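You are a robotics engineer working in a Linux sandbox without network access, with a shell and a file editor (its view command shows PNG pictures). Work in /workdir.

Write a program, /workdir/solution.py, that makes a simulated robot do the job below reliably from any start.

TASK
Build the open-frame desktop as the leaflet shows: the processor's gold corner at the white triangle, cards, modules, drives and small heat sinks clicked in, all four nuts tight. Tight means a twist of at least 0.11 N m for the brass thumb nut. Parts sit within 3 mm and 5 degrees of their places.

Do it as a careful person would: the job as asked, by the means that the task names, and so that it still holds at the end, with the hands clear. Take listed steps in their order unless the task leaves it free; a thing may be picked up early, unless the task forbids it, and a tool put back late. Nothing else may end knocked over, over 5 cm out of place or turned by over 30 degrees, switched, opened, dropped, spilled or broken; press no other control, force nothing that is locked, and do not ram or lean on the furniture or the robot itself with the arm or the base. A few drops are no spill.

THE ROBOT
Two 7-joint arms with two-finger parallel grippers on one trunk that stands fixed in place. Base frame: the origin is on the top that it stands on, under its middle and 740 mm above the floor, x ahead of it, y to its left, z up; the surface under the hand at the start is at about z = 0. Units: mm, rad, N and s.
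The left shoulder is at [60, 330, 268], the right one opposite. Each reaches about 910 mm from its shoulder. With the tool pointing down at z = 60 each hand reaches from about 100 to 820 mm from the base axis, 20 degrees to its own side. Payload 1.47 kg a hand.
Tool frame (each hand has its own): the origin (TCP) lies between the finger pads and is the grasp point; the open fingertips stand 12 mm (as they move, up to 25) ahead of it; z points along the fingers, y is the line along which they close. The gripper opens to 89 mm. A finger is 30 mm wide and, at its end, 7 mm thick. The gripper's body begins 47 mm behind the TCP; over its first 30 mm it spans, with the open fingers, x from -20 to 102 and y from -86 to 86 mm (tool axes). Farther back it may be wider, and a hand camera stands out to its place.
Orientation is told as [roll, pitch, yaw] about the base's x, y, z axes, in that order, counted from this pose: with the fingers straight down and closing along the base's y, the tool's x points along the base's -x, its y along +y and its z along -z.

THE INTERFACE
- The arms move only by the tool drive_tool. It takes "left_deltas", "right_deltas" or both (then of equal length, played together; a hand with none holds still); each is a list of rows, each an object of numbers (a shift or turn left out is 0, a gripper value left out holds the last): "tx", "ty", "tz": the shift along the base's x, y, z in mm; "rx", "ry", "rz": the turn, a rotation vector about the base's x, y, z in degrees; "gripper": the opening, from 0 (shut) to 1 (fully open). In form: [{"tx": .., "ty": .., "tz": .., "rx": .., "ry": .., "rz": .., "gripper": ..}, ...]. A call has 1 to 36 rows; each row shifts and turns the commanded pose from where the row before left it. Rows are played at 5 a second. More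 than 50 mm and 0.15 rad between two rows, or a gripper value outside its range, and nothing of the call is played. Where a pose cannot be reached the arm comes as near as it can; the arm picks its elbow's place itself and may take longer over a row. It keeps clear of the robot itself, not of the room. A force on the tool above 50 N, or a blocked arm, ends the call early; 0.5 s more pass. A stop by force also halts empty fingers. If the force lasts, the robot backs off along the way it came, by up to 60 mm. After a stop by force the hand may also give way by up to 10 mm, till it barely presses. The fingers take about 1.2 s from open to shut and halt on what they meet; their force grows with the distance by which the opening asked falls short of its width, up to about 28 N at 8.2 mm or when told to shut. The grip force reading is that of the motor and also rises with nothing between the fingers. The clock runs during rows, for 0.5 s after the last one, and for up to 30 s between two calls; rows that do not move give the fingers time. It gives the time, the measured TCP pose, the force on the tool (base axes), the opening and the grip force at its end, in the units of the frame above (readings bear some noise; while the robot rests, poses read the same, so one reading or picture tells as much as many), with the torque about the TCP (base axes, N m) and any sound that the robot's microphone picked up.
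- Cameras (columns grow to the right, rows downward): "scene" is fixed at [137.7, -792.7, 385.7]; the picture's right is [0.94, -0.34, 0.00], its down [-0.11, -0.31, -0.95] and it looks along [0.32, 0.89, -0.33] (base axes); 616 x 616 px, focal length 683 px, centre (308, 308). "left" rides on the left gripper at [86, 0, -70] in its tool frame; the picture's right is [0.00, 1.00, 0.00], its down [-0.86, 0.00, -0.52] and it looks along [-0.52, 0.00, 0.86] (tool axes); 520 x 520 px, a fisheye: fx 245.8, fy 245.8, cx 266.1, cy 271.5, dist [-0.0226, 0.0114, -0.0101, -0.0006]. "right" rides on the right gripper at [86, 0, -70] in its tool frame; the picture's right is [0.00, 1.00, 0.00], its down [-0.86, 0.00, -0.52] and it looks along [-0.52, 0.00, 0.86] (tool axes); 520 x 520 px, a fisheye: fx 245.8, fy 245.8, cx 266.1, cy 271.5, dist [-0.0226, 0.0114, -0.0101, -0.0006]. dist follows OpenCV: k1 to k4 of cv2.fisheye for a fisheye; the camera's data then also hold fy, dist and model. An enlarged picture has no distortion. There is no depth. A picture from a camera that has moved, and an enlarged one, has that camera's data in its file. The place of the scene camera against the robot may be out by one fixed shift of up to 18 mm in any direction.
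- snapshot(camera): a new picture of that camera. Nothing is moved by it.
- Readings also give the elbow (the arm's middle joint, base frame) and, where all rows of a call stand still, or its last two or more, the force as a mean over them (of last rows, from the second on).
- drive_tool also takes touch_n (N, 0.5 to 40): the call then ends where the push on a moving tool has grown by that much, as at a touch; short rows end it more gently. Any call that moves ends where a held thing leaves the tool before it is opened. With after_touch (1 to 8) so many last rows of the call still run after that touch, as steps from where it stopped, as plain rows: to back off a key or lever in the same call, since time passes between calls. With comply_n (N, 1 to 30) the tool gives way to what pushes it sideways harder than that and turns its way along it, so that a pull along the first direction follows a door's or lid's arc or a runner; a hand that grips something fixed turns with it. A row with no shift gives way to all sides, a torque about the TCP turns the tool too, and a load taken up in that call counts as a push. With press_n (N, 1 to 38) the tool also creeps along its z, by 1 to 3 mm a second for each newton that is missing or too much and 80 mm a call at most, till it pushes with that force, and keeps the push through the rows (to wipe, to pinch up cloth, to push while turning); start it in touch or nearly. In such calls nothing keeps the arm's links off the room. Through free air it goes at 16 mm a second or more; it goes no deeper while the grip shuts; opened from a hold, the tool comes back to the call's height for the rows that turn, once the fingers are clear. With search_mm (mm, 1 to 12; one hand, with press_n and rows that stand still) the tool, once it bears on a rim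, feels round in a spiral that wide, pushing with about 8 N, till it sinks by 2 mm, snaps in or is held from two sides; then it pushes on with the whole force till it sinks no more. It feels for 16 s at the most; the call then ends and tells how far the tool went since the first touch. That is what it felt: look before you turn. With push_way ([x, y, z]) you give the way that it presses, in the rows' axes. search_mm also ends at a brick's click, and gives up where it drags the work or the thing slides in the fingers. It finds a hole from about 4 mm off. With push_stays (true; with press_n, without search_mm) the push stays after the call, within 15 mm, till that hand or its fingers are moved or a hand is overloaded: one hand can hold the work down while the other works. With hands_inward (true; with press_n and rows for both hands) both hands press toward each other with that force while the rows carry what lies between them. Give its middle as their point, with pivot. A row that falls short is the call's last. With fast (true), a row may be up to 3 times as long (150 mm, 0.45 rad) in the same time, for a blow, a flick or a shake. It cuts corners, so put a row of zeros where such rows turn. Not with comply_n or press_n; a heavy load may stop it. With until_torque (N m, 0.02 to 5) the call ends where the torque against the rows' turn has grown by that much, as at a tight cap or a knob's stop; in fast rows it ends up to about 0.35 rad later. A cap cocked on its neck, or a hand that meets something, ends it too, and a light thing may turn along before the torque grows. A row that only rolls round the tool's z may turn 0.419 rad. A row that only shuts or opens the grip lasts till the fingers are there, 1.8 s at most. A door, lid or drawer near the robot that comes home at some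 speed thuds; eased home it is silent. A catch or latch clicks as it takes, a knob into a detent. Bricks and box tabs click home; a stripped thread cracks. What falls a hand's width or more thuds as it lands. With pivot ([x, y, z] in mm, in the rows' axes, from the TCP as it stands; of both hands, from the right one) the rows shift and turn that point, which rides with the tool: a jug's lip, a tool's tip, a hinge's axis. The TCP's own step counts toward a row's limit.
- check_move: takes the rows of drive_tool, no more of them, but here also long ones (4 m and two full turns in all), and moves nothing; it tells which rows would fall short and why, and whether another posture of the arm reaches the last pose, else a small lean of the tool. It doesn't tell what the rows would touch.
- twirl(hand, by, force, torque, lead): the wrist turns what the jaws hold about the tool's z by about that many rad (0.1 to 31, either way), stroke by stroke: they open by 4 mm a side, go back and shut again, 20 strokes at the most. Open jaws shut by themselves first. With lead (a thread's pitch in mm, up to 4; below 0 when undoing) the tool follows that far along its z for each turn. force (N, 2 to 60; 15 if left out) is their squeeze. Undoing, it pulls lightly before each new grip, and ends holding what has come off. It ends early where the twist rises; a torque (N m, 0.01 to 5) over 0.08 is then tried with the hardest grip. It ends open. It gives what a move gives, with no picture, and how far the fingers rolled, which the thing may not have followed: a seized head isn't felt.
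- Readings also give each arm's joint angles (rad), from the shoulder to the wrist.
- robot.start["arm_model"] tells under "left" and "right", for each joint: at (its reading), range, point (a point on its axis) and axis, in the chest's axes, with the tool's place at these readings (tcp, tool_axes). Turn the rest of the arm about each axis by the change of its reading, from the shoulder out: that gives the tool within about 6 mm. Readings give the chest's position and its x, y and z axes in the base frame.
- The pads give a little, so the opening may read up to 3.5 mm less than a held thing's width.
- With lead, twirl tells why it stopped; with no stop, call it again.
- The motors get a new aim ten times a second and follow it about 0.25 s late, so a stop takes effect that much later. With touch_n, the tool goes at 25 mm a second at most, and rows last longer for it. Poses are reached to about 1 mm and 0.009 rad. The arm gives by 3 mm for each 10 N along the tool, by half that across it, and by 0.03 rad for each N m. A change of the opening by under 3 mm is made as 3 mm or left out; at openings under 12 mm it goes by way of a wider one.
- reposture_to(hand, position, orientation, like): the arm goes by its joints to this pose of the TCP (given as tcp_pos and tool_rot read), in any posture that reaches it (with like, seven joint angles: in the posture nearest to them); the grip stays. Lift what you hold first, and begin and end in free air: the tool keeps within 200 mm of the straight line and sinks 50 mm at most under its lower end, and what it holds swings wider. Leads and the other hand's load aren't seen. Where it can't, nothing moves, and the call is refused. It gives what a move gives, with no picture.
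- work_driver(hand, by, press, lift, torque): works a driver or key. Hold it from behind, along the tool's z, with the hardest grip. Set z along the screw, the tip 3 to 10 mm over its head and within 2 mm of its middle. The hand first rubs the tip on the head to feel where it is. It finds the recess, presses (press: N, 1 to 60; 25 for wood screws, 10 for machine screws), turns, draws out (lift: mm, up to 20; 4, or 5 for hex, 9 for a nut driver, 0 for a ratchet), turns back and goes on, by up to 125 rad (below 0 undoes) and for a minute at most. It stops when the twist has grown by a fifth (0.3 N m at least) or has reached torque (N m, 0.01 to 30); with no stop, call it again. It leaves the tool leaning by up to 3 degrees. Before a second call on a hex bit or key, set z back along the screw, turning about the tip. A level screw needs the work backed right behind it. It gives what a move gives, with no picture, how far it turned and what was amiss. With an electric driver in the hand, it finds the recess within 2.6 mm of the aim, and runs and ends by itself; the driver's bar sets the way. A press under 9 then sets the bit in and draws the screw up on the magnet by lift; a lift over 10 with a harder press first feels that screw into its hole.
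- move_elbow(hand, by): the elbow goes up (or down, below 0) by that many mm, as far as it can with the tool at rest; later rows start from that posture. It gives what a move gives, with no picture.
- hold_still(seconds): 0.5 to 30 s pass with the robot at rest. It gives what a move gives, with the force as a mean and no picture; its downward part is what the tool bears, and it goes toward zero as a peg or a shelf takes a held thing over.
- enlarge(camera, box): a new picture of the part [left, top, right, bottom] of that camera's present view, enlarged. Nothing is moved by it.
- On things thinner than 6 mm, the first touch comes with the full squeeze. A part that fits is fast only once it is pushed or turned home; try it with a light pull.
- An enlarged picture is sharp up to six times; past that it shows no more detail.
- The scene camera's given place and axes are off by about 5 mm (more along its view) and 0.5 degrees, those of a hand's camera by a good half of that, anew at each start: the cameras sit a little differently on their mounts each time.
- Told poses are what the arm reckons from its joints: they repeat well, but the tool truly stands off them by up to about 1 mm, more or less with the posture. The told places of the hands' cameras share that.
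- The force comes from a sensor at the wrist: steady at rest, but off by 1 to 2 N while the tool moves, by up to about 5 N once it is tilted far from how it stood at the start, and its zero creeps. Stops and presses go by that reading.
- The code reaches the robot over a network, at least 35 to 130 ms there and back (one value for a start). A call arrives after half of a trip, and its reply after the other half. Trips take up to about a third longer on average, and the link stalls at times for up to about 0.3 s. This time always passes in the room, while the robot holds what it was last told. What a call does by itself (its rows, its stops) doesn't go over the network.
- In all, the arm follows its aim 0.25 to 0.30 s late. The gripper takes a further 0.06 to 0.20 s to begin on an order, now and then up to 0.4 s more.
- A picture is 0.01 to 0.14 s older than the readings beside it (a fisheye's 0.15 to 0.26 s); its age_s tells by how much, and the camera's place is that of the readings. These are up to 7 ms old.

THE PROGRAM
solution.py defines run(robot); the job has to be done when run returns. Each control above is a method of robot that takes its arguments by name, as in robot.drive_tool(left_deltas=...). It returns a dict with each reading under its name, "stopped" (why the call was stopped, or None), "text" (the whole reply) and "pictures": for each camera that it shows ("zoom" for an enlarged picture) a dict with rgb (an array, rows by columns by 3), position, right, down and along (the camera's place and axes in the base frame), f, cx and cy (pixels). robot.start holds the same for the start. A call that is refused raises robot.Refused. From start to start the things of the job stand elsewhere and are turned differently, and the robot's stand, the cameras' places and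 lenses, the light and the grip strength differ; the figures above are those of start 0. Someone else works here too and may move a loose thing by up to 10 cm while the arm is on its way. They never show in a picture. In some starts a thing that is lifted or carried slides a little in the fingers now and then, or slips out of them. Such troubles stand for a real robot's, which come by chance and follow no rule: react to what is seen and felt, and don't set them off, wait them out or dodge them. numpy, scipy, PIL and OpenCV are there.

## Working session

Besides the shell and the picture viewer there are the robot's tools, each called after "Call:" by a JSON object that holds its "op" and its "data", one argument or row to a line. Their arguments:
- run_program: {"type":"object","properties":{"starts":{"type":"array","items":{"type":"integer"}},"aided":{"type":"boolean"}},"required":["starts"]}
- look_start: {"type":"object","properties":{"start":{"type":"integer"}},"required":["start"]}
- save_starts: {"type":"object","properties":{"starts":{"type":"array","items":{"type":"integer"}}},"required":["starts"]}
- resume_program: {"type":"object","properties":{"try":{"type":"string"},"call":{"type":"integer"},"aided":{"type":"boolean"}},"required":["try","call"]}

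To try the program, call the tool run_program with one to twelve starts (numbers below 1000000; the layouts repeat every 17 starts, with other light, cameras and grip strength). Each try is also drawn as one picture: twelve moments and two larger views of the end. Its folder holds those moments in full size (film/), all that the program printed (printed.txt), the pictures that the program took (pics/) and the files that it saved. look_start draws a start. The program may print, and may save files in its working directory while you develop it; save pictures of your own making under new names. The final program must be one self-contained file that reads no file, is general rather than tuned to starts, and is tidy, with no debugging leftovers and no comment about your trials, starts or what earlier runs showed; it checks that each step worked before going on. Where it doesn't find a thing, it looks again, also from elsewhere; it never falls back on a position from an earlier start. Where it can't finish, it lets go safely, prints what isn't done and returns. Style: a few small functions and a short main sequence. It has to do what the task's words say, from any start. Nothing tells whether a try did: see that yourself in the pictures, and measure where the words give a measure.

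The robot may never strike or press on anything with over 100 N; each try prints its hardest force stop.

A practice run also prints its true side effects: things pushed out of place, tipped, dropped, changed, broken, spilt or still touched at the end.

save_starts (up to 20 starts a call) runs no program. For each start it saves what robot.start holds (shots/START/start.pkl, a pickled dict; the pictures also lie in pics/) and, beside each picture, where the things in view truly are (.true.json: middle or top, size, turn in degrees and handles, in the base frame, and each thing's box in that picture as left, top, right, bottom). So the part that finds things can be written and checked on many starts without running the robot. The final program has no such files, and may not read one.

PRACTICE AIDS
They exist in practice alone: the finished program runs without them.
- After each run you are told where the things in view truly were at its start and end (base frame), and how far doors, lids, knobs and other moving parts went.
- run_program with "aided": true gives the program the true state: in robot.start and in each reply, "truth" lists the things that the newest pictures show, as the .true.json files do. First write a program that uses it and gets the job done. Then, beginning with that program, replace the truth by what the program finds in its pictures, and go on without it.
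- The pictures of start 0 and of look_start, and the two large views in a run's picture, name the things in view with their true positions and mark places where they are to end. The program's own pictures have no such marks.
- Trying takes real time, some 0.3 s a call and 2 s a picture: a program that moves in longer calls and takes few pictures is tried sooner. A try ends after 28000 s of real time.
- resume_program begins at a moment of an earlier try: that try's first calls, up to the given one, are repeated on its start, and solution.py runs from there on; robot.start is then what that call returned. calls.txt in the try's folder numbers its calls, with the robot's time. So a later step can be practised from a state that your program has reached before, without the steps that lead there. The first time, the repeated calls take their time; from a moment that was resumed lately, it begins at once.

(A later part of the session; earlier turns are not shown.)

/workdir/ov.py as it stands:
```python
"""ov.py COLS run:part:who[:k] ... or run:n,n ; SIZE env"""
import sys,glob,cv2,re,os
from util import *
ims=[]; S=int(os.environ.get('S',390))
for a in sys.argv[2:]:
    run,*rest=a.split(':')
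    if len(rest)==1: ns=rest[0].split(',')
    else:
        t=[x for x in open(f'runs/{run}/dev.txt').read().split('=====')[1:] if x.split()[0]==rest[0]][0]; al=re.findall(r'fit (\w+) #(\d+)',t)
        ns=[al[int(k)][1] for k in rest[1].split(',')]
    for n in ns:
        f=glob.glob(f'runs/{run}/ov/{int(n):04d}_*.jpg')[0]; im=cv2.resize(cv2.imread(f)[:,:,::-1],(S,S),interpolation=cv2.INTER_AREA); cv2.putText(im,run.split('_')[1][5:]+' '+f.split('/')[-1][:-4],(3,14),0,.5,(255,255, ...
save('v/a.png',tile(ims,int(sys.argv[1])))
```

```bash
cd /workdir; cat src/c_vision.py
```

```text
# ---------------------------------------------------------------- pictures

CAMERA_IN_TOOL = pose((86, 0, -70), -31.1 * DEG * Y) @ pose(turn=np.pi / 2 * Z)
STEPS = np.arange(-14, 15)  # where a picture is read across an expected edge


def pixels_of(lens, points):
    """Where points, given in a camera's axes, show in its picture."""
    if "dist" in lens:
        off_axis = np.linalg.norm(points[..., :2], axis=-1, keepdims=True)
        angle = np.arctan2(off_axis, points[..., 2:])
        flat = unit(points[..., :2]) * angle * np.polyval(np.r_[lens["dist"][::-1], 1], angle ** 2)
    else:
        flat = points[..., :2] / np.maximum(points[..., 2:], 1e-3)
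    return flat * lens["f"] + [lens["cx"] - 0.5, lens["cy"] - 0.5]


def tones(rgb):
    """Two measures of hue and one of brightness."""
    red, green, blue = np.moveaxis(np.log(np.maximum(rgb, 0) + 18), -1, 0)
    return np.stack([red - green, blue - green, (red + green + blue) / 3], -1)


def likeness(rgb, colours):
    """How like the palette's colours the given ones are, from 0 to 1."""
    seen, palette = tones(rgb), PALETTE[colours]
    offset = seen - tones(palette[..., :3] * (rgb.sum(-1) / palette[..., :3].sum(-1))[..., None])
    offset[..., 2] = seen[..., 2] - tones(palette[..., :3])[..., 2]
    return np.exp(-((offset / palette[..., [3, 3, 4]]) ** 2).sum(-1) / 2)


def table_gains(rgb, slack):
    """The gains of red, green and blue that bring the table, where it shows, to its colour."""
    small = cv2.resize(rgb.astype(np.float32), (52, 52), interpolation=cv2.INTER_AREA).reshape(-1, 3)
    off_hue = np.linalg.norm((tones(small) - tones(PALETTE[0, :3]))[:, :2], axis=1)
    table = small[(off_hue < slack) & (small.min(1) > 35) & (small.max(1) < 250)]
    return 1.1 * PALETTE[0, :3] / np.median(table[table[:, 1] >= np.median(table[:, 1])], 0) if len(table) > 200 else np.ones(3)


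def tint_of(rgb):
    """The gains that take a camera's colour cast out, from a picture that shows much of the table."""
    tint = np.ones(3)
    for slack in (0.14, 0.1, 0.07):
        tint = tint * table_gains(rgb * tint, slack)
    return tint / tint[1]


class View:
    """A picture with the pose of its camera and the things that ride with it."""
    novelty = 1.0  # a half-size map of where a thing that is looked for may have come to

    def __init__(self, picture, mount, tint, riders, station):
        self.rgb, self.mount, self.riders = picture["rgb"], mount, riders
        self.station = station  # how to take it again
        self.lens = {key: picture[key] for key in ("f", "cx", "cy", "dist") if key in picture}
        told = pose_of_axes(*(picture[key] for key in ("position", "right", "down", "along")))
        self.told = pose(told[:3, 3], turn_of(told))
        self.gains = tint * table_gains(self.rgb * tint, 0.08)[1]

    @property
    def camera(self):
        return self.told @ self.mount

    def pixels(self, points):
        return pixels_of(self.lens, placed(inv(self.camera), points))

    def shows(self, points, border=3):
        pixels = self.pixels(points)
        return ((pixels > border) & (pixels < len(self.rgb) - 1 - border)).all(-1)

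    def rays(self, pixels):
        flat = (pixels - [self.lens["cx"] - 0.5, self.lens["cy"] - 0.5]) / self.lens["f"]
        if "dist" in self.lens:
            angles = np.linspace(0, 1.5, 100)
            bent = angles * np.polyval(np.r_[self.lens["dist"][::-1], 1], angles ** 2)
            flat = unit(flat) * np.tan(np.interp(np.linalg.norm(flat, axis=1, keepdims=True), bent, angles))
        return turned(self.camera, unit(np.c_[flat, np.ones(len(flat))]))

    def colours(self, pixels, blur=0.7):
        """The balanced colours at a table of pixels."""
        image = cv2.GaussianBlur(self.rgb.astype(np.float32), (0, 0), blur)
        pixels = pixels.astype(np.float32)
        return cv2.remap(image, pixels[..., 0], pixels[..., 1], cv2.INTER_LINEAR, borderMode=cv2.BORDER_REPLICATE) * self.gains

    def hits(self, rays, things):
        """The depth, colour and normal of what the rays meet first among (shape, pose) pairs."""
        depths, colours, normals = np.full(len(rays), 1e4), np.full(len(rays), -1), np.zeros((len(rays), 3))
        for shape, place in list(things) + self.riders:
            depth, faces = shape.cast(placed(inv(place), self.camera[:3, 3]), rays @ place[:3, :3])
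            nearer = depth < depths
            depths[nearer], colours[nearer] = depth[nearer], shape.colours[faces[nearer]]
            normals[nearer] = turned(place, shape.normals[faces[nearer]])
        return depths, colours, normals

    def grid(self, step):
        return np.stack(np.meshgrid(*[np.arange((step - 1) / 2, len(self.rgb), step)] * 2), -1)

    def layers(self, things):
        """Coarse half-size maps of the depth and the colour of the things."""
        grid, size = self.grid(6), (len(self.rgb) // 2,) * 2
        return [cv2.resize(layer.reshape(grid.shape[:2]), size, interpolation=cv2.INTER_NEAREST)
                for layer in self.hits(self.rays(grid.reshape(-1, 2)), things)[:2]]

    def covered(self, things):
        """A half-size map of where the things show."""
        return cv2.dilate(np.float32(self.layers(things)[1] >= 0), np.ones((5, 5)))

    def changes_since(self, old):
        """A half-size map of how surely each pixel differs from an older view that was taken from the same place."""
        grid, eye = self.grid(2), self.camera[:3, 3]
        rays = self.rays(grid.reshape(-1, 2))
        before = old.pixels(eye - rays * eye[2] / rays[:, 2:]).reshape(grid.shape)
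        now, was = (np.log(view.colours(pixels, 1) + 30).astype(np.float32) for view, pixels in ((self, grid), (old, before)))
        flow = cv2.calcOpticalFlowFarneback(*(100 * image.mean(2) for image in (now, was)), None, 0.5, 3, 41, 3, 5, 1.2, 0)
        shifted = cv2.remap(was, np.float32(grid / 2 - 0.25 + flow), None, cv2.INTER_LINEAR, borderMode=cv2.BORDER_REPLICATE)
        excess = np.min([np.linalg.norm(now - np.clip(now, cv2.erode(image, None), cv2.dilate(image, None)), axis=2)
                         for image in (was, shifted)], 0)
        return cv2.dilate(excess ** 4 / (excess ** 4 + 0.1 ** 4), None)

    def sees(self, points, things):
        seen = self.shows(points)
        sight = points[seen] - self.camera[:3, 3]
        seen[seen] = self.hits(unit(sight), things)[0] > np.linalg.norm(sight, axis=1) - 0.3
        return seen


@dataclass
class Trace:
    """Points on the edges that a view should show, and the edges that its picture has across each of them."""
    points: np.ndarray
    across: np.ndarray  # in pixels per step
    weights: np.ndarray
    places: np.ndarray  # in steps
    strengths: np.ndarray


def trace(view, shape, place, others, grain, limit):
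    """Reads the picture across the shape's edges, in steps of about grain mm."""
    things = [(shape, place)] + others
    points, along = placed(place, shape.edges[0]), turned(place, shape.edges[1])
    chosen = RNG.permutation(np.flatnonzero(view.shows(points)))[:3 * limit]
    chosen = chosen[view.sees(points[chosen], things)]
    points, along = points[chosen], along[chosen]
    pixels = view.pixels(points)
    tangents = view.pixels(points + 0.01 * along) - pixels
    scale = view.lens["f"] / np.linalg.norm(placed(place, shape.middle) - view.camera[:3, 3])
    weights = np.minimum(1, np.linalg.norm(tangents, axis=1) * 100 / scale)
    tangents = unit(tangents)
    across = tangents[:, ::-1] * [1, -1]
    (depth_a, colour_a, normal_a), (depth_b, colour_b, normal_b) = (
        view.hits(view.rays(pixels + side * across), things) for side in (-0.8, 0.8))
    crease, jump = (normal_a * normal_b).sum(1) < 0.8, np.abs(depth_a - depth_b) > 4
    weights *= np.where(colour_a != colour_b, 1, 0.4 * (crease | jump))
    kept = np.flatnonzero(weights > 0.1)[:limit]
    if len(kept) == 0:
        return None
    step = max(0.6, grain * scale)
    line = pixels[kept, None] + step * STEPS[:, None] * across[kept, None]
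    rgb = view.colours(np.vstack([line + 1.5 * step * k * tangents[kept, None] for k in (-1, 0, 1)]), 0.8 * step)
    rgb = rgb.reshape(3, len(kept), -1, 3).mean(0)
    slope = np.linalg.norm(np.gradient(rgb, axis=1), axis=2)
    before, here, after = slope[:, 1:-3], slope[:, 2:-2], slope[:, 3:-1]
    places = STEPS[2:-2] + np.clip((after - before) / (2 * np.maximum(2 * here - before - after, 1e-6)), -0.5, 0.5)
    contrast = np.linalg.norm(rgb[:, 4:] - rgb[:, :-4], axis=2) / (25 + (rgb[:, 4:] + rgb[:, :-4]).mean(2) / 2)
    strengths = (here >= before) * (here > after) * contrast ** 2 / (contrast ** 2 + 0.2 ** 2)
    for colour, side in ((colour_a[kept, None], rgb[:, :-4]), (colour_b[kept, None], rgb[:, 4:])):
        strengths *= np.where(colour < 0, 1, 0.45 + 0.55 * likeness(side, colour) ** 0.25)
    lighter = tones(PALETTE[colour_b, :3])[:, 2] - tones(PALETTE[colour_a, :3])[:, 2]
    marking = (~crease & ~jump & (np.abs(lighter) > 0.45))[kept, None]
    strengths[marking & (lighter[kept, None] * (rgb[:, 4:] - rgb[:, :-4]).sum(2) < 0)] *= 0.2
    return Trace(points[kept], across[kept] / step, weights[kept], places, strengths)


def align(rates, traces, offset, tries):
    """The change, in standard deviations, that lays the traces' points on edges; and the share that then lies on one."""
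    weights, places, strengths = (np.concatenate([getattr(t, key) for t in traces]) for key in ("weights", "places", "strengths"))
    change = np.zeros(rates.shape[1])
    nearness = strengths @ np.exp(-np.subtract.outer(STEPS[2:-2], STEPS) ** 2 / 3) / (1 + strengths.sum(1, keepdims=True) / 8)
    reach = np.minimum(1, 5 / np.sqrt((rates ** 2).mean(0) + 1e-9))
    for width in (1, 0.5, 0.3, 0.15) if tries else ():
        changes = change + width * reach * RNG.normal(size=(tries, len(change))) * (np.arange(tries) > 0)[:, None]
        steps = np.clip(np.rint(changes @ rates.T), STEPS[0], STEPS[-1]).astype(int) - STEPS[0]
        scores = nearness[np.arange(len(weights)), steps] @ weights / weights.sum()
        change = changes[np.argmax(scores - 0.002 * ((changes + offset) ** 2).sum(1))]
    for width in (2, 1.6, 1.3, 1.1, 1, 1, 1, 1):
        pull = strengths * np.exp(-((places - (rates @ change)[:, None]) / width) ** 2 / 2)
        trust = weights * pull.sum(1) / (pull.sum(1) + 0.25) * min(1, 100 / weights.sum())
        aims = (pull * places).sum(1) / (pull.sum(1) + 1e-9)
        change = np.linalg.solve(rates.T * trust @ rates + np.eye(len(change)), rates.T @ (trust * aims) - offset)
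    return change, weights @ np.minimum(1, 1.6 * pull.sum(1)) / weights.sum()


def colour_match(shape, place, views, others):
    """The share of the shape's visible surface that has its colour in the views."""
    points, faces = (values[:500] for values in shape.skin)
    points, match, total = placed(place, points), 0, 1e-9
    for view in views:
        seen = view.sees(points, [(shape, place)] + others)
        if seen.any():
            facing = np.abs((turned(place, shape.normals[faces[seen]]) * unit(points[seen] - view.camera[:3, 3])).sum(1))
            match += facing @ likeness(view.colours(view.pixels(points[seen])[None])[0], shape.colours[faces[seen]]) ** 0.25
            total += facing.sum()
    return match / total


def fit(shape, guess, views, spread, others=(), axes=np.eye(4), mount_spread=np.zeros(6), finest=0.0, stretch=0.0):
    """Lays the shape's edges on those in the views. Gives its pose and how well it fits, from 0 to 1.

    spread tells how far the guess may be out, along and about the given axes, and stretch how far its size may be, as a share.
    Each view may be a little out too; with a mount_spread the mount that the views share is corrected in place.
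    """
    others, basis = list(others), np.kron(np.eye(2), axes[:3, :3]) * spread
    centred, mount = guess @ pose(shape.middle), views[0].mount.copy()
    slack = 0.0015 if len(views) > 1 else 0
    views = [copy.copy(view) for view in views]
    told = [view.told for view in views]
    zooms = [stretch * placed(inv(view.camera), centred[:3, 3]) for view in views]

    def arranged(state):
        if np.any(mount_spread):
            views[0].mount[:] = mount @ nudged(np.eye(4), state[6:12] * mount_spread)
        for view, was, zoom, slip in zip(views, told, zooms, state[12:].reshape(-1, 3)):
            view.told = was @ pose(slip[2] * zoom, np.r_[slip[:2] * slack, 0])
        return nudged(centred, basis @ state[:6]) @ pose(-shape.middle)

    state, support = np.zeros(12 + 3 * len(views)), 0
    grain = (np.max(spread[:3]) + np.max(spread[3:]) * shape.radius / 2 + np.max(mount_spread)) / 6
    pixel = min(np.linalg.norm(centred[:3, 3] - view.camera[:3, 3]) / view.lens["f"] for view in views)
    finest = max(finest, 0.6 * pixel, 0.12)
    grains = np.geomspace(max(grain, finest), finest, 2 + int(np.log2(max(grain / finest, 1))))
    for grain in grains:
        place, traces, rates = arranged(state), [], []
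        for k, view in enumerate(views):
            found = trace(view, shape, place, others, grain, 250 if grain > finest else 700)
            if found is not None:
                local = placed(inv(view.camera), found.points)
                slopes = np.stack([pixels_of(view.lens, local + 0.01 * axis) - pixels_of(view.lens, local) for axis in np.eye(3)], 1)
                slopes = 100 * (slopes * found.across[:, None]).sum(2)
                outer, of_camera = turned(view.camera, slopes), -np.c_[slopes, np.cross(local, slopes)]
                rate = np.zeros((len(local), len(state)))
                rate[:, :6] = np.c_[outer, np.cross(found.points - placed(place, shape.middle), outer)] @ basis
                rate[:, 6:12] = of_camera * mount_spread
                rate[:, 12 + 3 * k:15 + 3 * k] = np.c_[of_camera[:, 3:5] * slack, of_camera[:, :3] @ zooms[k]]
                traces.append(found)
                rates.append(rate)
        if sum(found.weights.sum() for found in traces) < 8:
            return guess, 0.0
        change, support = align(np.vstack(rates), traces, state, 300 if grain > finest else 0)
        state += change
    place = arranged(state)
    return place, support * colour_match(shape, place, views, others)


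def refit(fitted, guess, spread, wide, rivals=()):
    """A fit within spread of the guess, unless one within wide of it, or of a rival guess, is far better."""
    near = best = fitted(guess, spread)
    for starts, gain in (([guess], 1.3), (rivals, 1.7)):
        if len(starts):
            far = fitted(best_of(fitted(start, wide) for start in starts)[0], spread)
            best = best_of([best, far]) if far[1] > gain * max(near[1], 0.12) + 0.03 else best
    return best


def clue_maps(view, shape, known, under):
    """Half-size maps of how much each pixel speaks for the ground, for each of the shape's colours and, last, for an edge."""
    rgb = cv2.pyrDown(view.rgb).astype(np.float32) * view.gains
    (depth, taken), (ground_depth, ground) = view.layers(known), view.layers(under)
    taken, ground = (taken >= 0) & (depth <= ground_depth), ground.clip(0)
    slope = np.linalg.norm(np.concatenate(np.gradient(np.log(rgb + 40), axis=(0, 1)), 2), axis=2)
    bare = np.maximum(likeness(rgb, 0), likeness(rgb, ground)) ** 0.4 / (1 + (cv2.blur(slope, (3, 3)) / 0.12) ** 4)
    maps = np.zeros((len(PALETTE) + 1,) + rgb.shape[:2], np.float32)
    for colour in set(shape.colours):
        like = likeness(rgb, colour) ** 0.5
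        maps[colour] = np.clip(np.log((like + 0.02) / (like.mean() + 0.05)), -1.5, 1.5) + 0.5 - bare
        maps[colour][cv2.dilate(np.uint8(ground == colour), np.ones((3, 3))) > 0] *= 0.3
    edges = slope ** 2 / (slope ** 2 + 0.15 ** 2)
    maps[-1] = cv2.GaussianBlur(edges, (0, 0), 1) - 0.5 * cv2.GaussianBlur(edges, (0, 0), 6)
    maps = np.minimum(maps, maps * view.novelty)
    maps[0] = np.maximum(bare, 1 - view.novelty) - 0.8
    taken[[0, -1]] = taken[:, [0, -1]] = True
    maps[:, taken] = 0
    return maps


def clue_points(shape, rest):
    """Points on the faces that show in a rest, on the ground round it and on the edges; their normals, and their maps."""
    def open_above(points):
        above = placed(inv(rest), 1e4 * Z)
        return shape.cast(above, unit(points - above))[0] > np.linalg.norm(points - above, axis=1) - 1

    (points, faces), edges = shape.skin, RNG.permutation(shape.edges[0])[:400]
    odds = open_above(points + 2 * shape.normals[faces]) * (0.25 + turned(rest, shape.normals[faces])[:, 2].clip(0))
    odds /= np.sqrt(np.bincount(shape.colours[faces], odds) + 1)[shape.colours[faces]]
    shown, edges = RNG.choice(len(faces), 110, p=odds / odds.sum()), edges[open_above(edges)][:60]
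    corners, outward = placed(rest, shape.corners), ring(0, 1, 32)
    sides = ConvexHull(corners[:, :2] - corners[:, :2].mean(0)).equations
    rates = outward[:, :2] @ sides[:, :2].T / (6 - sides[:, 2])
    halo = np.r_[corners[:, :2].mean(0), corners[:, 2].min()] + outward / rates.max(1)[:, None]
    facing = unit(np.c_[sides[rates.argmax(1), :2], np.full(32, 0.2)])
    return (np.vstack([points[shown], placed(inv(rest), halo), edges]).astype(np.float32),
            np.vstack([shape.normals[faces[shown]], turned(inv(rest), facing)]),
            np.r_[shape.colours[faces[shown]], np.zeros(32, int), np.full(len(edges), -1)])


def clue_scores(shape, points, normals, layers, places, views, maps):
    """A quick, rough measure of how well the shape fits the views at each of many places."""
    scores, counts = np.zeros(len(places)), np.zeros(len(places))
    for view, layer_maps in zip(views, maps):
        shown = view.shows(placed(places, shape.middle), 20)
        in_camera = (inv(view.camera) @ places[shown]).astype(np.float32)
        pixels = np.clip(pixels_of(view.lens, placed(in_camera, points)) / 2 + 0.5, 0, layer_maps.shape[1] - 1).astype(int)
        clues = layer_maps[layers, pixels[..., 1], pixels[..., 0]]
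        sight = np.einsum("nji,nj->ni", in_camera[:, :3, :3], unit(in_camera[:, :3, 3]))
        facing = np.maximum(0, -sight @ normals.T)
        for group, weight in ((np.flatnonzero(layers > 0), 1), (np.flatnonzero(layers == 0), 2)):
            scores[shown] += weight * (clues[:, group] * facing[:, group]).sum(1) / (facing[:, group].sum(1) + len(group) / 40)
        scores[shown] += 3 * clues[:, layers < 0].mean(1)
        counts += shown
    return scores / (counts + 0.1)


def freshness(shape, places, views):
    """For each place, how much of the shape's edges would lie where the views that show it best have changed."""
    shares = np.full((len(views) + 1,) + places.shape[:-2], 0.15)
    points = placed(places, shape.edges[0][::1 + len(shape.edges[0]) // 80])
    for k, view in enumerate(views):
        columns, rows = np.moveaxis(np.clip(view.pixels(points) / 2, 0, len(view.novelty) - 1).astype(int), -1, 0)
        shares[k] = (view.novelty[rows, columns] * view.shows(points)).mean(-1)
    return np.sort(shares, 0)[-2:].mean(0)


def likely_spots(shape, layers, views, maps, height, around, radius, count):
    """Many spots near around, most of them where the views show the shape's colours and edges at the height for that spot."""
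    shares = np.r_[np.bincount(layers[layers > 0], minlength=len(PALETTE)) / (layers > 0).sum(), 2]
    spots = RNG.uniform(-radius, radius, (5 * count, 2)) + around[:2]
    spots, odds = np.c_[spots, height(spots)], np.full(len(spots), 1e-6)
    for view, layer_maps in zip(views, maps):
        size = 1 + shape.radius * view.lens["f"] / view.camera[2, 3] / 6
        likely = cv2.GaussianBlur(np.maximum(np.tensordot(shares, np.maximum(layer_maps, -0.3), 1), 0), (0, 0), size)
        shown = view.shows(spots)
        columns, rows = (view.pixels(spots[shown]) / 2).astype(int).T
        odds[shown] = np.maximum(odds[shown], likely[rows, columns] ** 2)
    return spots[RNG.choice(len(spots), count, p=odds / odds.sum()), :2]


def relief_of(things, around, radius):
    """A function that gives the height of the things over points near around."""
    steps, eye = np.arange(-radius, radius, 3.0), np.r_[around[:2], 1e5]
    sight = np.stack(np.meshgrid(steps, steps, -eye[2], indexing="ij"), -1).reshape(-1, 3)
    depths = np.min([shape.cast(placed(inv(place), eye), unit(sight) @ place[:3, :3])[0] for shape, place in things], 0)
    heights = np.maximum(0, np.linalg.norm(sight, axis=1) - depths).reshape(len(steps), -1)

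    def relief(points):
        cells = np.clip((points[..., :2] - around[:2] + radius) / 3 + 0.5, 0, len(steps) - 1).astype(int)
        return heights[cells[..., 0], cells[..., 1]]
    return relief


def settled(shape, place, relief):
    """The nearest pose in which the shape lies level on one of its sides, on what is under it."""
    corners = np.vstack([rings.reshape(-1, 3) for rings in massive(shape.solids)])
    sides = ConvexHull(corners).equations
    normals, heights = turned(place, sides[:, :3]), -sides @ np.r_[shape.skin[0].mean(0), 1]
    down = normals[np.argmin(heights + 1e3 * np.maximum(0, 0.95 + normals[:, 2]))]
    place = nudged(place @ pose(shape.middle), np.r_[0, 0, 0, np.cross(Z, down)]) @ pose(-shape.middle)
    feet = placed(place, corners)
    return raised(place, np.median(relief(feet)) - feet[:, 2].min())


def flat(points):
    return np.zeros(points.shape[:-1])


class Hunt:
    """The search for a shape near around. The known things hide what lies behind them; it may lie on those under it."""

    def __init__(self, shape, views, around, radius, known=(), under=(), relief=flat, credit=lambda places: 1):
        self.shape, self.views, self.around, self.radius, self.others = shape, views, around, radius, [*known, *under]
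        self.relief, self.credit = relief, credit
        self.maps = [clue_maps(view, shape, known, under) for view in views]
        hull = shape.corners[ConvexHull(shape.corners).vertices]
        self.feet = hull if relief is flat else np.vstack([hull, shape.skin[0][:50]])

    def hopes(self, rest, lean, floors, spin):
        """Rough (place, score) pairs for the shape lying about in a rest, between floors above the relief."""
        shape, count = self.shape, int(np.clip(100 * self.radius, 9000, 24000))
        points, normals, layers = clue_points(shape, rest)
        middle = points[layers != 0].mean(0)

        def places_of(states):
            places = pose(states[:, :3] * [1, 1, 0], states[:, 3:] * [1, 1, 0]) @ pose(turn=states[:, 3:] * Z) @ rest @ pose(-middle)
            feet = placed(places, self.feet)
            places[:, 2, 3] += np.maximum((self.relief(feet) - feet[..., 2]).max(1) + np.clip(states[:, 2], *floors), -feet[..., 2].min(1))
            return places

        height = np.mean(floors) - turned(rest, self.feet - middle)[:, 2].min()
        states = np.c_[likely_spots(shape, layers, self.views, self.maps, lambda spots: self.relief(spots) + height, self.around, self.radius, count),
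                       RNG.uniform((floors[0], -lean / 2, -lean / 2, -spin), (floors[1], lean / 2, lean / 2, spin), (count, 4))]
        jitter = np.array([shape.radius / 8, shape.radius / 8, np.ptp(floors) / 2, *[min(lean / 2, 0.3)] * 2, spin / 16])
        for keep in (80, 50, 30, 20, 14, 10, 7):
            scores = clue_scores(shape, points, normals, layers, places_of(states), self.views, self.maps)
            best = peaks(states, scores, max(shape.radius / 3, self.radius / 40), 2 * keep)
            scores = scores[best] + self.credit(places_of(states[best])) - 1
            order = np.argsort(-scores)[:keep]
            scores, best = scores[order], states[best[order]]
            states = np.repeat(best, 50, 0)
            states += jitter * RNG.normal(size=states.shape) * RNG.random((len(states), 1)) * (np.arange(len(states)) % 50 > 0)[:, None]
            jitter *= 0.75
        return list(zip(places_of(best), scores))

    def fitted(self, place, spread):
        """The fit from a place. Its quality counts less where little of the shape would show."""
        views = showing(self.views, placed(place, self.shape.middle))
        place, quality = fit(self.shape, place, views, np.array(spread), self.others, finest=0.35)
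        shown = np.mean([view.sees(placed(place, self.shape.skin[0][:100]), self.others).mean() for view in views])
        return place, quality * self.credit(place) * min(1, shown / 0.6)

    def finds(self, rests, leans=(0,), floors=(0, 0), spin=np.pi):
        """(Pose, quality) pairs for the shape lying about in the rests, the best first."""
        spread = np.array([2.5, 2.5, 0.3 + np.ptp(floors) / 4, *[0.003 + min(max(leans) / 3, 0.12)] * 2, 0.06])
        hopes = [self.hopes(rest, lean, floors, spin) for rest in rests for lean in leans]
        further = sorted((hope for kind in hopes for hope in kind[1:]), key=lambda hope: -hope[1])
        finds = [self.fitted(place, spread) for place, _ in [kind[0] for kind in hopes] + further[:8]]
        for wider in (5, 3, 4, 2):
            finds.append(self.fitted(best_of(finds)[0], spread * [wider, wider, 1, 1, 1, wider ** 0.5]))
        return sorted(finds, key=lambda found: -found[1])


def peaks(states, scores, apart, count):
    """The best states that differ in place or turn."""
    best, scores = [], scores.copy()
    while len(best) < count and scores.max() > -99:
        best.append(scores.argmax())
        offsets = states - states[best[-1]]
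        scores[(np.hypot(*offsets.T[:2]) < apart) & (np.cos(offsets[:, 5]) > 0.85)] = -99
    return np.array(best)


def best_of(finds):
    return max(finds, key=lambda found: found[1])


def showing(views, point):
    """The few views that show a point best."""
    ranked = sorted(views, key=lambda view: np.abs(view.pixels(point) - len(view.rgb) / 2).max())
    return ranked[:1] + [view for view in ranked[1:3] if view.shows(point, 20)]


def table_edge(views, axis, start):
    """How far beyond start the table's blue reaches along the base's x or y."""
    along, across = np.meshgrid(np.arange(start, max(860.0, start + 60)), np.arange(250, 680, 5) if axis else np.arange(-350, 650, 8))
    points = np.stack([across, along, 0 * along] if axis else [along, across, 0 * along], -1)
    blue = np.zeros(along.shape, bool)
    for view in views:
        rgb = view.colours(view.pixels(points))
        blue |= view.shows(points) & (likeness(rgb * 122 / (rgb[..., 1:2] + 1), 0) > 0.05) & (rgb[..., 2] > 50)
    share = np.convolve(blue.mean(0), np.ones(5) / 5, "same")
    drop = share[:-45] - np.lib.stride_tricks.sliding_window_view(share[6:], 40).max(1)
    return along[0, np.argmax(drop) + 3]
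```

```bash
cd /workdir; S=420 python3 ov.py 3 029_start79:1097,1103,1108,1110,1131,1137
```

```text
(no output)
```

View /workdir/v/a.png

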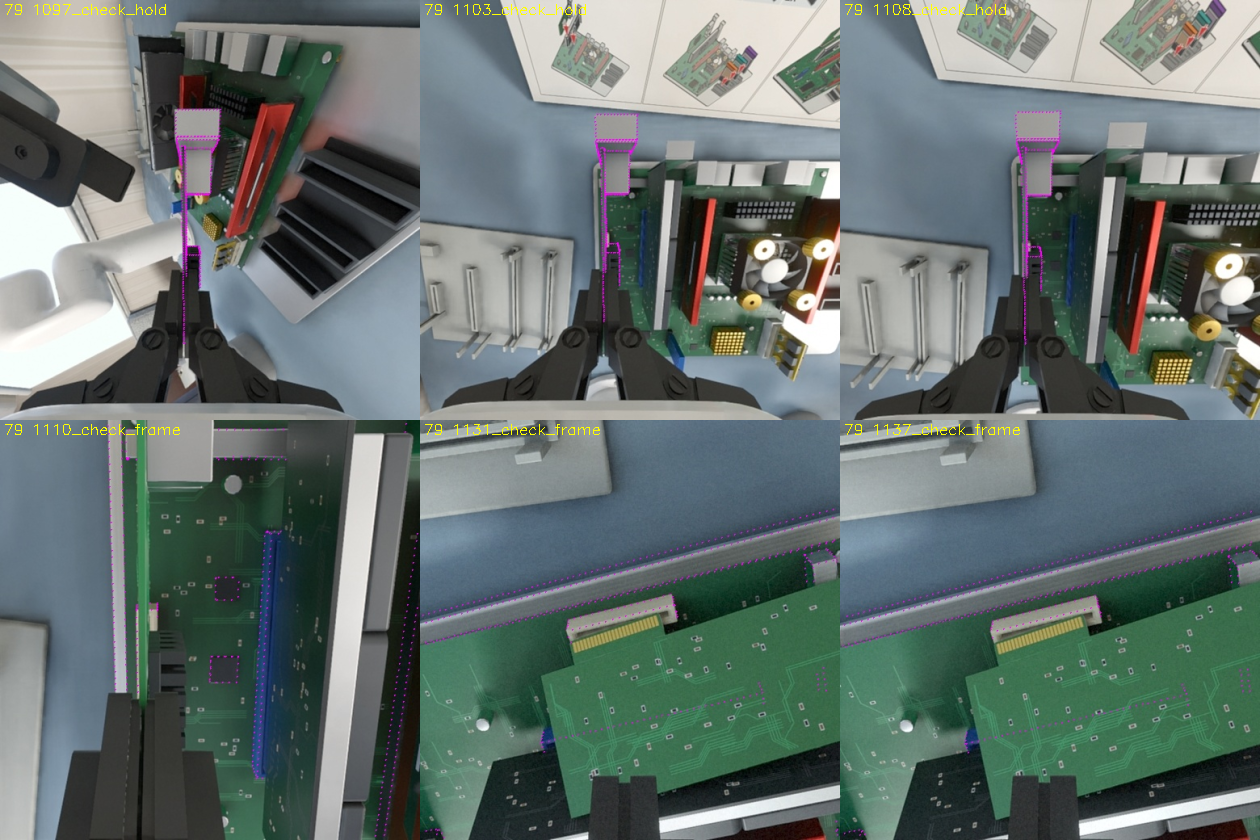

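```bash
cd /workdir; python3 lg.py 029_start85; grep -h "search_mm" runs/029_start*/dev.txt | cut -c1-330 | awk 'NR%4==0' | head -20
```

```text
## 029_start85
0 process @88 S22q.51 L[30.8] T.60:0.4 h.37:1.0 h.33:0.5 f.30:0.9 h.31:0.2 f.26:0.3 z6.0 z0.6 s.48:0.6
1 chipset @130 S22q.68 L[34.0] T.61:1.5 h.52:0.8 h.43:0.2 f.51:0.6 h.37:0.4 f.47:0.5 z5.2 z-1.0 <snap> z-2.2
2 regulat @168 S22q.71 L[22.0,56.0] T.71:1.8 h.65:0.8 h.54:1.0 T.42:0.7 h.33:0.4 h.38:1.4 f.23:0.9 h.29:0.1 f.23:0.4 z5.5 z-0.3 z-5.0 f.31:0.4 PF f.30:0.2 PF {is not home} S600q.39 S22q.35 L[56.0] T.31:0.4 h.41:1.3 h.44:0.5 f.31:0.7 h.27:0.1 f.24:0.5 z6.0 z0.2 <snap> z-2.5
3 process @363 S22q.81 L[60.0] T.67:0.5 h.60:0.7 h.66:0.5 f.29:0.2 h.62:0.6 f.25:0.4 z53.5 z-1.7 s.65:1.2
4 cooler  @399 S22q.64 L[60.0] T.47:0.1 h.48:0.4 h.48:0.2 f.32:0.8 h.46:0.3 f.28:0.0 z26.9 z-1.2 s.36:0.7
5 thumb n @442 S22q.88 L[17.6] T.62:1.0 h.57:0.6 h.61:0.1 f.36:1.1 h.57:0.7 f.34:0.4 z12.2 z3.2 ~ z2.9 f.35:0.3 ST
6 thumb n @516 S22q.86 L[17.6] T.60:1.3 !534 t992 drild thing left the tool; the commanded pose is no'} {slipped out} S600q.77 S22q.92 L[17.6,17.6] T.52:1.4 {fingers missed} S600q.51 S22q.90 R[17.6,17.6] T.00:0.0 {is no longer where it was} S600q.34 S22q.87 L[17.6,17.6] T.49:1.5 h.50:0.7 !736 t1384 retool; the commanded pose is now the measured one'} {slipped out} S600q.44 S22q.50 R[17.6,17.6] T.28:1.1 !802 t1503 drld thing left the tool; the commanded pose is no'} {fingers missed} S600q.25 S22q.52 L[17.6,17.6] T.00:0.0 {is no longer where it was} S600q.32 S22q.31 L[17.6] T.08:1.3 {is no longer where it was} S600q.26 S22q.28 L[17.6] T.13:1.5 {fingers missed} S600q.16 S22q.26 L[17.6] T.14:2.0 {fingers missed} {RESULT False}
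7 thumb n @1063 S22q.88 L[17.6] T.61:1.0 h.66:0.8 h.59:0.3 f.39:1.3 h.55:0.6 f.36:0.4 z12.5 z2.9 ~ z2.8 f.37:0.4 ST
8 thumb n @1137 !R S22q.80 R[17.6] T.60:0.4 h.61:1.1 h.23:1.2 f.29:0.9 h.22:0.3 f.30:0.2 z11.9 z3.3 ~ z3.1 f.28:0.1 ST f.30:0.2 ST f.28:1.0 SF
6 thumb n @1241 S600q.24 S22q.11 S600q.22 S22q.20 S600q.34 S22q.33 R[17.6,17.6] T.20:6.9 {fingers missed} S600q.20 S22q.13 S600q.18 S22q.19 S600q.38 S22q.15 R[17.6] T.60:6.6 {fingers missed} S600q.23 S22q.22 S600q.23 S22q.25 R[17.6,17.6] T.47:4.8 {fingers missed} S600q.13 S22q.12 S600q.20 S22q.10 GAVEUP {RESULT False} f.36:0.8 ST f.44:0.5 ST f.35:1.2 ST f.40:0.6 SF
6 thumb n @1899 S600q.20 S22q.15 S600q.19 S22q.18 S600q.37 S22q.30 R[17.6,17.6] T.22:6.1 h.20:1.1 h.11:0.6 T.09:0.4 {is no longer where it was} h.16:0.5 !R !R h.16:1.6 T.07:0.4 {is no longer where it was} S600q.37 S22q.30 L[17.6] T.35:4.0 !2177 t4246 d, 1.11, 0.58, 1.93, -2.34] E [244.0, 112.0, 354.0] {fingers missed} S600q.32 S22q.19 S600q.31 S22q.20 S600q.23 S22q.17 L[11.0,17.6] T.14:1.4 {fingers missed} S600q.27 S22q.30 R[11.0,17.6] T.36:8.1 {is no longer where it was} S600q.23 S22q.20 GAVEUP {RESULT False} f.37:0.9 ST f.41:0.5 ST
9 memory  @2518 S22q.54 L[6.6] T.58:1.7 h.54:0.9 h.41:0.5 f.45:0.8 h.44:0.2 f.43:0.2 z5.8 z0.1 <snap> z-2.4
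10 memory @2557 S22q.43 L[6.6] T.56:0.8 h.55:0.7 h.42:0.1 f.41:0.9 h.39:0.4 f.23:0.2 z7.2 z0.0 <snap> z-1.2
11 power  @2594 S22q.19 S22q.19 S600q.25 S22q.47 R[52.0,13.0] T.44:0.6 h.36:1.0 h.30:0.8 T.47:1.6 h.34:0.3 h.34:0.4 f.51:1.3 h.34:0.5 f.50:0.6 z8.6 z4.7 ~ z3.4 z3.3 % z2.9 % z2.2 ~ z2.2 % z2.0 <snap> z-0.5
12 flash  @2721 S22q.06 S22q.15 S600q.56 S22q.62 L[22.8] T.41:1.7 h.44:4.2 h.28:2.1 f.56:0.7 h.24:2.2 f.40:0.6 z5.9 z-3.4 z-5.0 f.56:0.3 PF f.58:0.3 PF {is not home} S600q.62 S22q.63 L[22.8] T.45:0.6 h.32:2.2 !R h.31:1.5 f.24:1.7 h.32:0.5 f.22:1.0 z6.7 z-4.5 z-8.6 f.47:1.1 PF f.48:0.6 PF {is not home} S600q.30 S22q.42 R[22.8] T.31:1.4 h.22:0.6 h.22:0.2 f.45:2.1 h.22:0.6 f.39:0.4 z6.8 z-4.0 z-4.3 f.44:0.6 !3063 t5619 d 1.81, -0.02, 0.8, -0.42] E [134.0, -164.0, 504.0] PF f.32:0.5 PF {is not home} S600q.61 S22q.47 R[22.8,6.2] T.45:0.9 h.23:0.9 h.35:1.3 T.26:0.8 h.31:1.3 !R h.40:2.0 f.57:1.0 h.31:0.3 f.48:0.3 z6.7 z-7.7 z-8.0 f.58:0.7 PF f.57:0.3 PF {is not home} S600q.36 S22q.39 L[6.2] T.32:0.5 h.32:3.2 h.31:0.8 f.52:0.9 h.30:5.6 f.45:0.4 z6.8 z-7.0 z-7.2 f.59:0.4 GAVEUP {RESULT False}
13 coin c @3322 !R S22q.00 S22q.01 S600q.60 S22q.29 R[3.2] T.44:0.9 {fingers missed} S22q.52 L[3.2] T.68:2.8 {fingers missed} S22q.48 L[20.0] T.11:2.3 {fingers missed} S22q.48 R[20.0] T.04:3.3 {is no longer where it was} S22q.34 R[3.2] T.23:2.4 {fingers missed} S22q.40 L[20.0] T.15:3.0 {fingers missed} S22q.37 R[20.0] T.20:8.5 {is no longer where it was} S22q.54 R[20.0] T.29:6.8 {fingers missed} S22q.31 L[20.0] T.19:6.1 {fingers missed} {RESULT False}
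14 networ @3523 S22q.51 L[22.5,10.6] T.51:1.2 h.47:1.0 h.30:1.3 T.39:1.1 h.29:1.1 h.31:2.2 f.36:1.1 h.40:1.0 f.41:1.1 z9.1 z4.2 ~ z-0.1 z-0.2 f.20:0.1 <snap> PT
15 graphi @3603 S22q.71 L[15.4] T.75:0.8 h.69:0.9 h.75:0.3 f.21:1.1 h.75:1.0 f.16:0.5 z8.9 z-0.4 z-0.5 f.16:1.0 <snap> PT
16 orange @3657 S22q.06 S22q.04 S600q.46 S22q.55 L[11.6] T.62:1.3 h.29:0.9 h.37:0.4 f.44:1.8 h.40:0.3 f.42:0.3 z23.9 z18.3 ~ z-0.3 <snap> z-1.7
17 teal d @3759 S22q.04 S22q.04 S600q.19 S22q.09 S600q.55 S22q.16 {was not found} S600q.55 S22q.22 S600q.67 S22q.16 L[11.6,11.6] T.19:1.1 {fingers missed} S600q.55 S22q.19 S600q.51 S22q.11 S600q.47 S22q.56 R[11.6] T.56:1.6 h.36:0.3 h.24:0.9 f.42:0.9 h.23:0.9 f.36:0.3 z22.9 z18.6 ~ z0.6 z0.7 <snap> z-0.6
18 purple @4207 S22q.54 L[11.6] T.70:0.8 h.44:2.2 h.47:0.3 f.44:2.0 h.48:0.5 f.42:0.2 z23.7 z-0.5 z-1.2 f.37:1.3 <snap> PT {SAY The desktop is built.}
  755 t1506 drive l 5x{} {press_n: 10, push_way: [0, 0, -1], search_mm: 2.5} -> [374.8, 155.0, 106.2] F [0.5, 0.4, 0.1] g 18.0 {'stopped': ' it sank and bears again, or is held from two sides; th', 'the left tool went since the first touch': [-0.7, -0.1, -0.3]}
  409 t691 drive r 5x{} {press_n: 10, push_way: [0, 0, -1], search_mm: 2.5} -> [297.8, 117.1, 84.3] F [-3.2, -3.0, 6.7] g 60.1 {'the right tool went since the first touch': [0.6, 0.5, -0.6]}
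  745 t1540 drive r 5x{} {press_n: 10, push_way: [0, 0, -1], search_mm: 2.5} -> [321.9, 91.2, 105.0] F [-4.9, 4.1, 4.2] g 17.6 {'the right tool went since the first touch': [0.2, 0.0, -0.7]}
  1123 t2470 drive l 5x{} {press_n: 10, push_way: [0, 0, -1], search_mm: 2.5} -> [139.3, 131.7, 99.0] F [0.6, 7.1, 7.4] g 1.6 {'the left tool went since the first touch': [0.3, -1.1, -0.1]}
  614 t1337 drive r 5x{} {press_n: 10, push_way: [0, 0, -1], search_mm: 2.5} -> [305.9, 169.5, 105.6] F [0.7, 0.9, 0.3] g 18.0 {'stopped': ' it sank and bears again, or is held from two sides; th', 'the right tool went since the first touch': [-0.6, -0.8, -0.1]}
  1633 t3418 drive l 5x{} {press_n: 10, push_way: [0, 0, -1], search_mm: 2.5} -> [280.3, 58.3, 125.1] F [-1.4, 3.3, 5.0] g 12.1 {'the left tool went since the first touch': [-0.4, -0.8, -0.3]}
  507 t1035 drive l 5x{} {press_n: 10, push_way: [0, 0, -1], search_mm: 2.5} -> [256.4, 159.4, 105.8] F [-0.2, -0.5, 0.3] g 17.5 {'stopped': ' it sank and bears again, or is held from two sides; th', 'the left tool went since the first touch': [-0.2, 0.0, -0.3]}
  1273 t2619 drive l 5x{} {press_n: 10, push_way: [0, 0, -1], search_mm: 2.5} -> [167.0, 4.4, 63.2] F [-1.8, -3.0, -0.2] g 3.2 {'stopped': ' it sank and bears again, or is held from two sides; th', 'the left tool went since the first touch': [0.4, -0.3, -4.1], 'heard': 'snap'}
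  661 t1424 drive r 5x{} {press_n: 10, push_way: [0, 0, -1], search_mm: 2.5} -> [315.1, 166.9, 106.2] F [1.8, 4.2, 5.6] g 18.0 {'the right tool went since the first touch': [0.2, 0.5, -0.9]}
  986 t2285 drive r 5x{} {press_n: 10, push_way: [0, 0, -1], search_mm: 2.5} -> [394.1, 54.3, 76.9] F [0.4, -0.2, 0.0] g 6.8 {'stopped': ' it sank and bears again, or is held from two sides; th', 'the right tool went since the first touch': [2.2, -0.3, -4.2], 'heard': 'snap'}
  1163 t2643 drive r 5x{} {press_n: 10, push_way: [0, 0, -1], search_mm: 2.5} -> [281.1, -22.9, 79.6] F [5.2, -3.8, 7.8] g 1.6 {'the right tool went since the first touch': [1.1, -1.3, -0.3]}
  640 t1155 drive l 5x{} {press_n: 10, push_way: [0, 0, -1], search_mm: 2.5} -> [339.6, 123.5, 106.0] F [0.2, -1.0, 1.9] g 17.5 {'stopped': ' it sank and bears again, or is held from two sides; th', 'the left tool went since the first touch': [-0.3, 0.3, -0.2]}
  1047 t2445 drive r 5x{} {press_n: 10, push_way: [0, 0, -1], search_mm: 2.5} -> [363.1, 36.0, 64.5] F [-4.5, -4.3, 8.3] g 6.8 {'the right tool went since the first touch': [0.9, 0.3, -3.0]}
  1336 t2874 drive r 5x{} {press_n: 10, push_way: [0, 0, -1], search_mm: 2.5} -> [373.2, 259.7, 93.8] F [-0.9, 0.1, 1.8] g 1.5 {'stopped': ' it sank and bears again, or is held from two sides; th', 'the right tool went since the first touch': [-1.0, 1.4, -9.5]}
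  258 t466 drive r 5x{} {press_n: 10, push_way: [0, 0, -1], search_mm: 2.5} -> [393.5, 140.8, 61.3] F [0.0, -3.0, 7.6] g 60.0 {'the right tool went since the first touch': [0.1, 1.2, -0.1]}
  490 t879 drive r 5x{} {press_n: 10, push_way: [0, 0, -1], search_mm: 2.5} -> [393.3, 139.5, 82.9] F [-0.3, -0.5, 0.0] g 60.0 {'stopped': ' it sank and bears again, or is held from two sides; th', 'the right tool went since the first touch': [-2.5, 0.6, -23.5]}
  679 t1406 drive l 5x{} {press_n: 10, push_way: [0, 0, -1], search_mm: 2.5} -> [418.4, 164.6, 104.6] F [0.9, 5.7, 6.6] g 17.6 {'the left tool went since the first touch': [-1.5, 0.6, -1.0]}
  1115 t2530 drive r 5x{} {press_n: 10, push_way: [0, 0, -1], search_mm: 2.5} -> [274.1, 274.8, 62.8] F [-0.3, 1.5, -0.9] g 3.2 {'stopped': ' it sank and bears again, or is held from two sides; th', 'the right tool went since the first touch': [0.0, -0.1, -0.7], 'heard': 'snap'}
  343 t598 drive r 5x{} {press_n: 10, push_way: [0, 0, -1], search_mm: 2.5} -> [386.0, 171.4, 105.9] F [0.3, 0.8, 0.7] g 17.6 {'stopped': ' it sank and bears again, or is held from two sides; th', 'the right tool went since the first touch': [-0.5, -0.9, -0.2]}
  564 t1268 drive l 5x{} {press_n: 10, push_way: [0, 0, -1], search_mm: 2.5} -> [386.5, 121.7, 105.3] F [0.4, -0.8, 0.1] g 18.0 {'stopped': ' it sank and bears again, or is held from two sides; th', 'the left tool went since the first touch': [-0.2, 0.6, -0.5]}
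```

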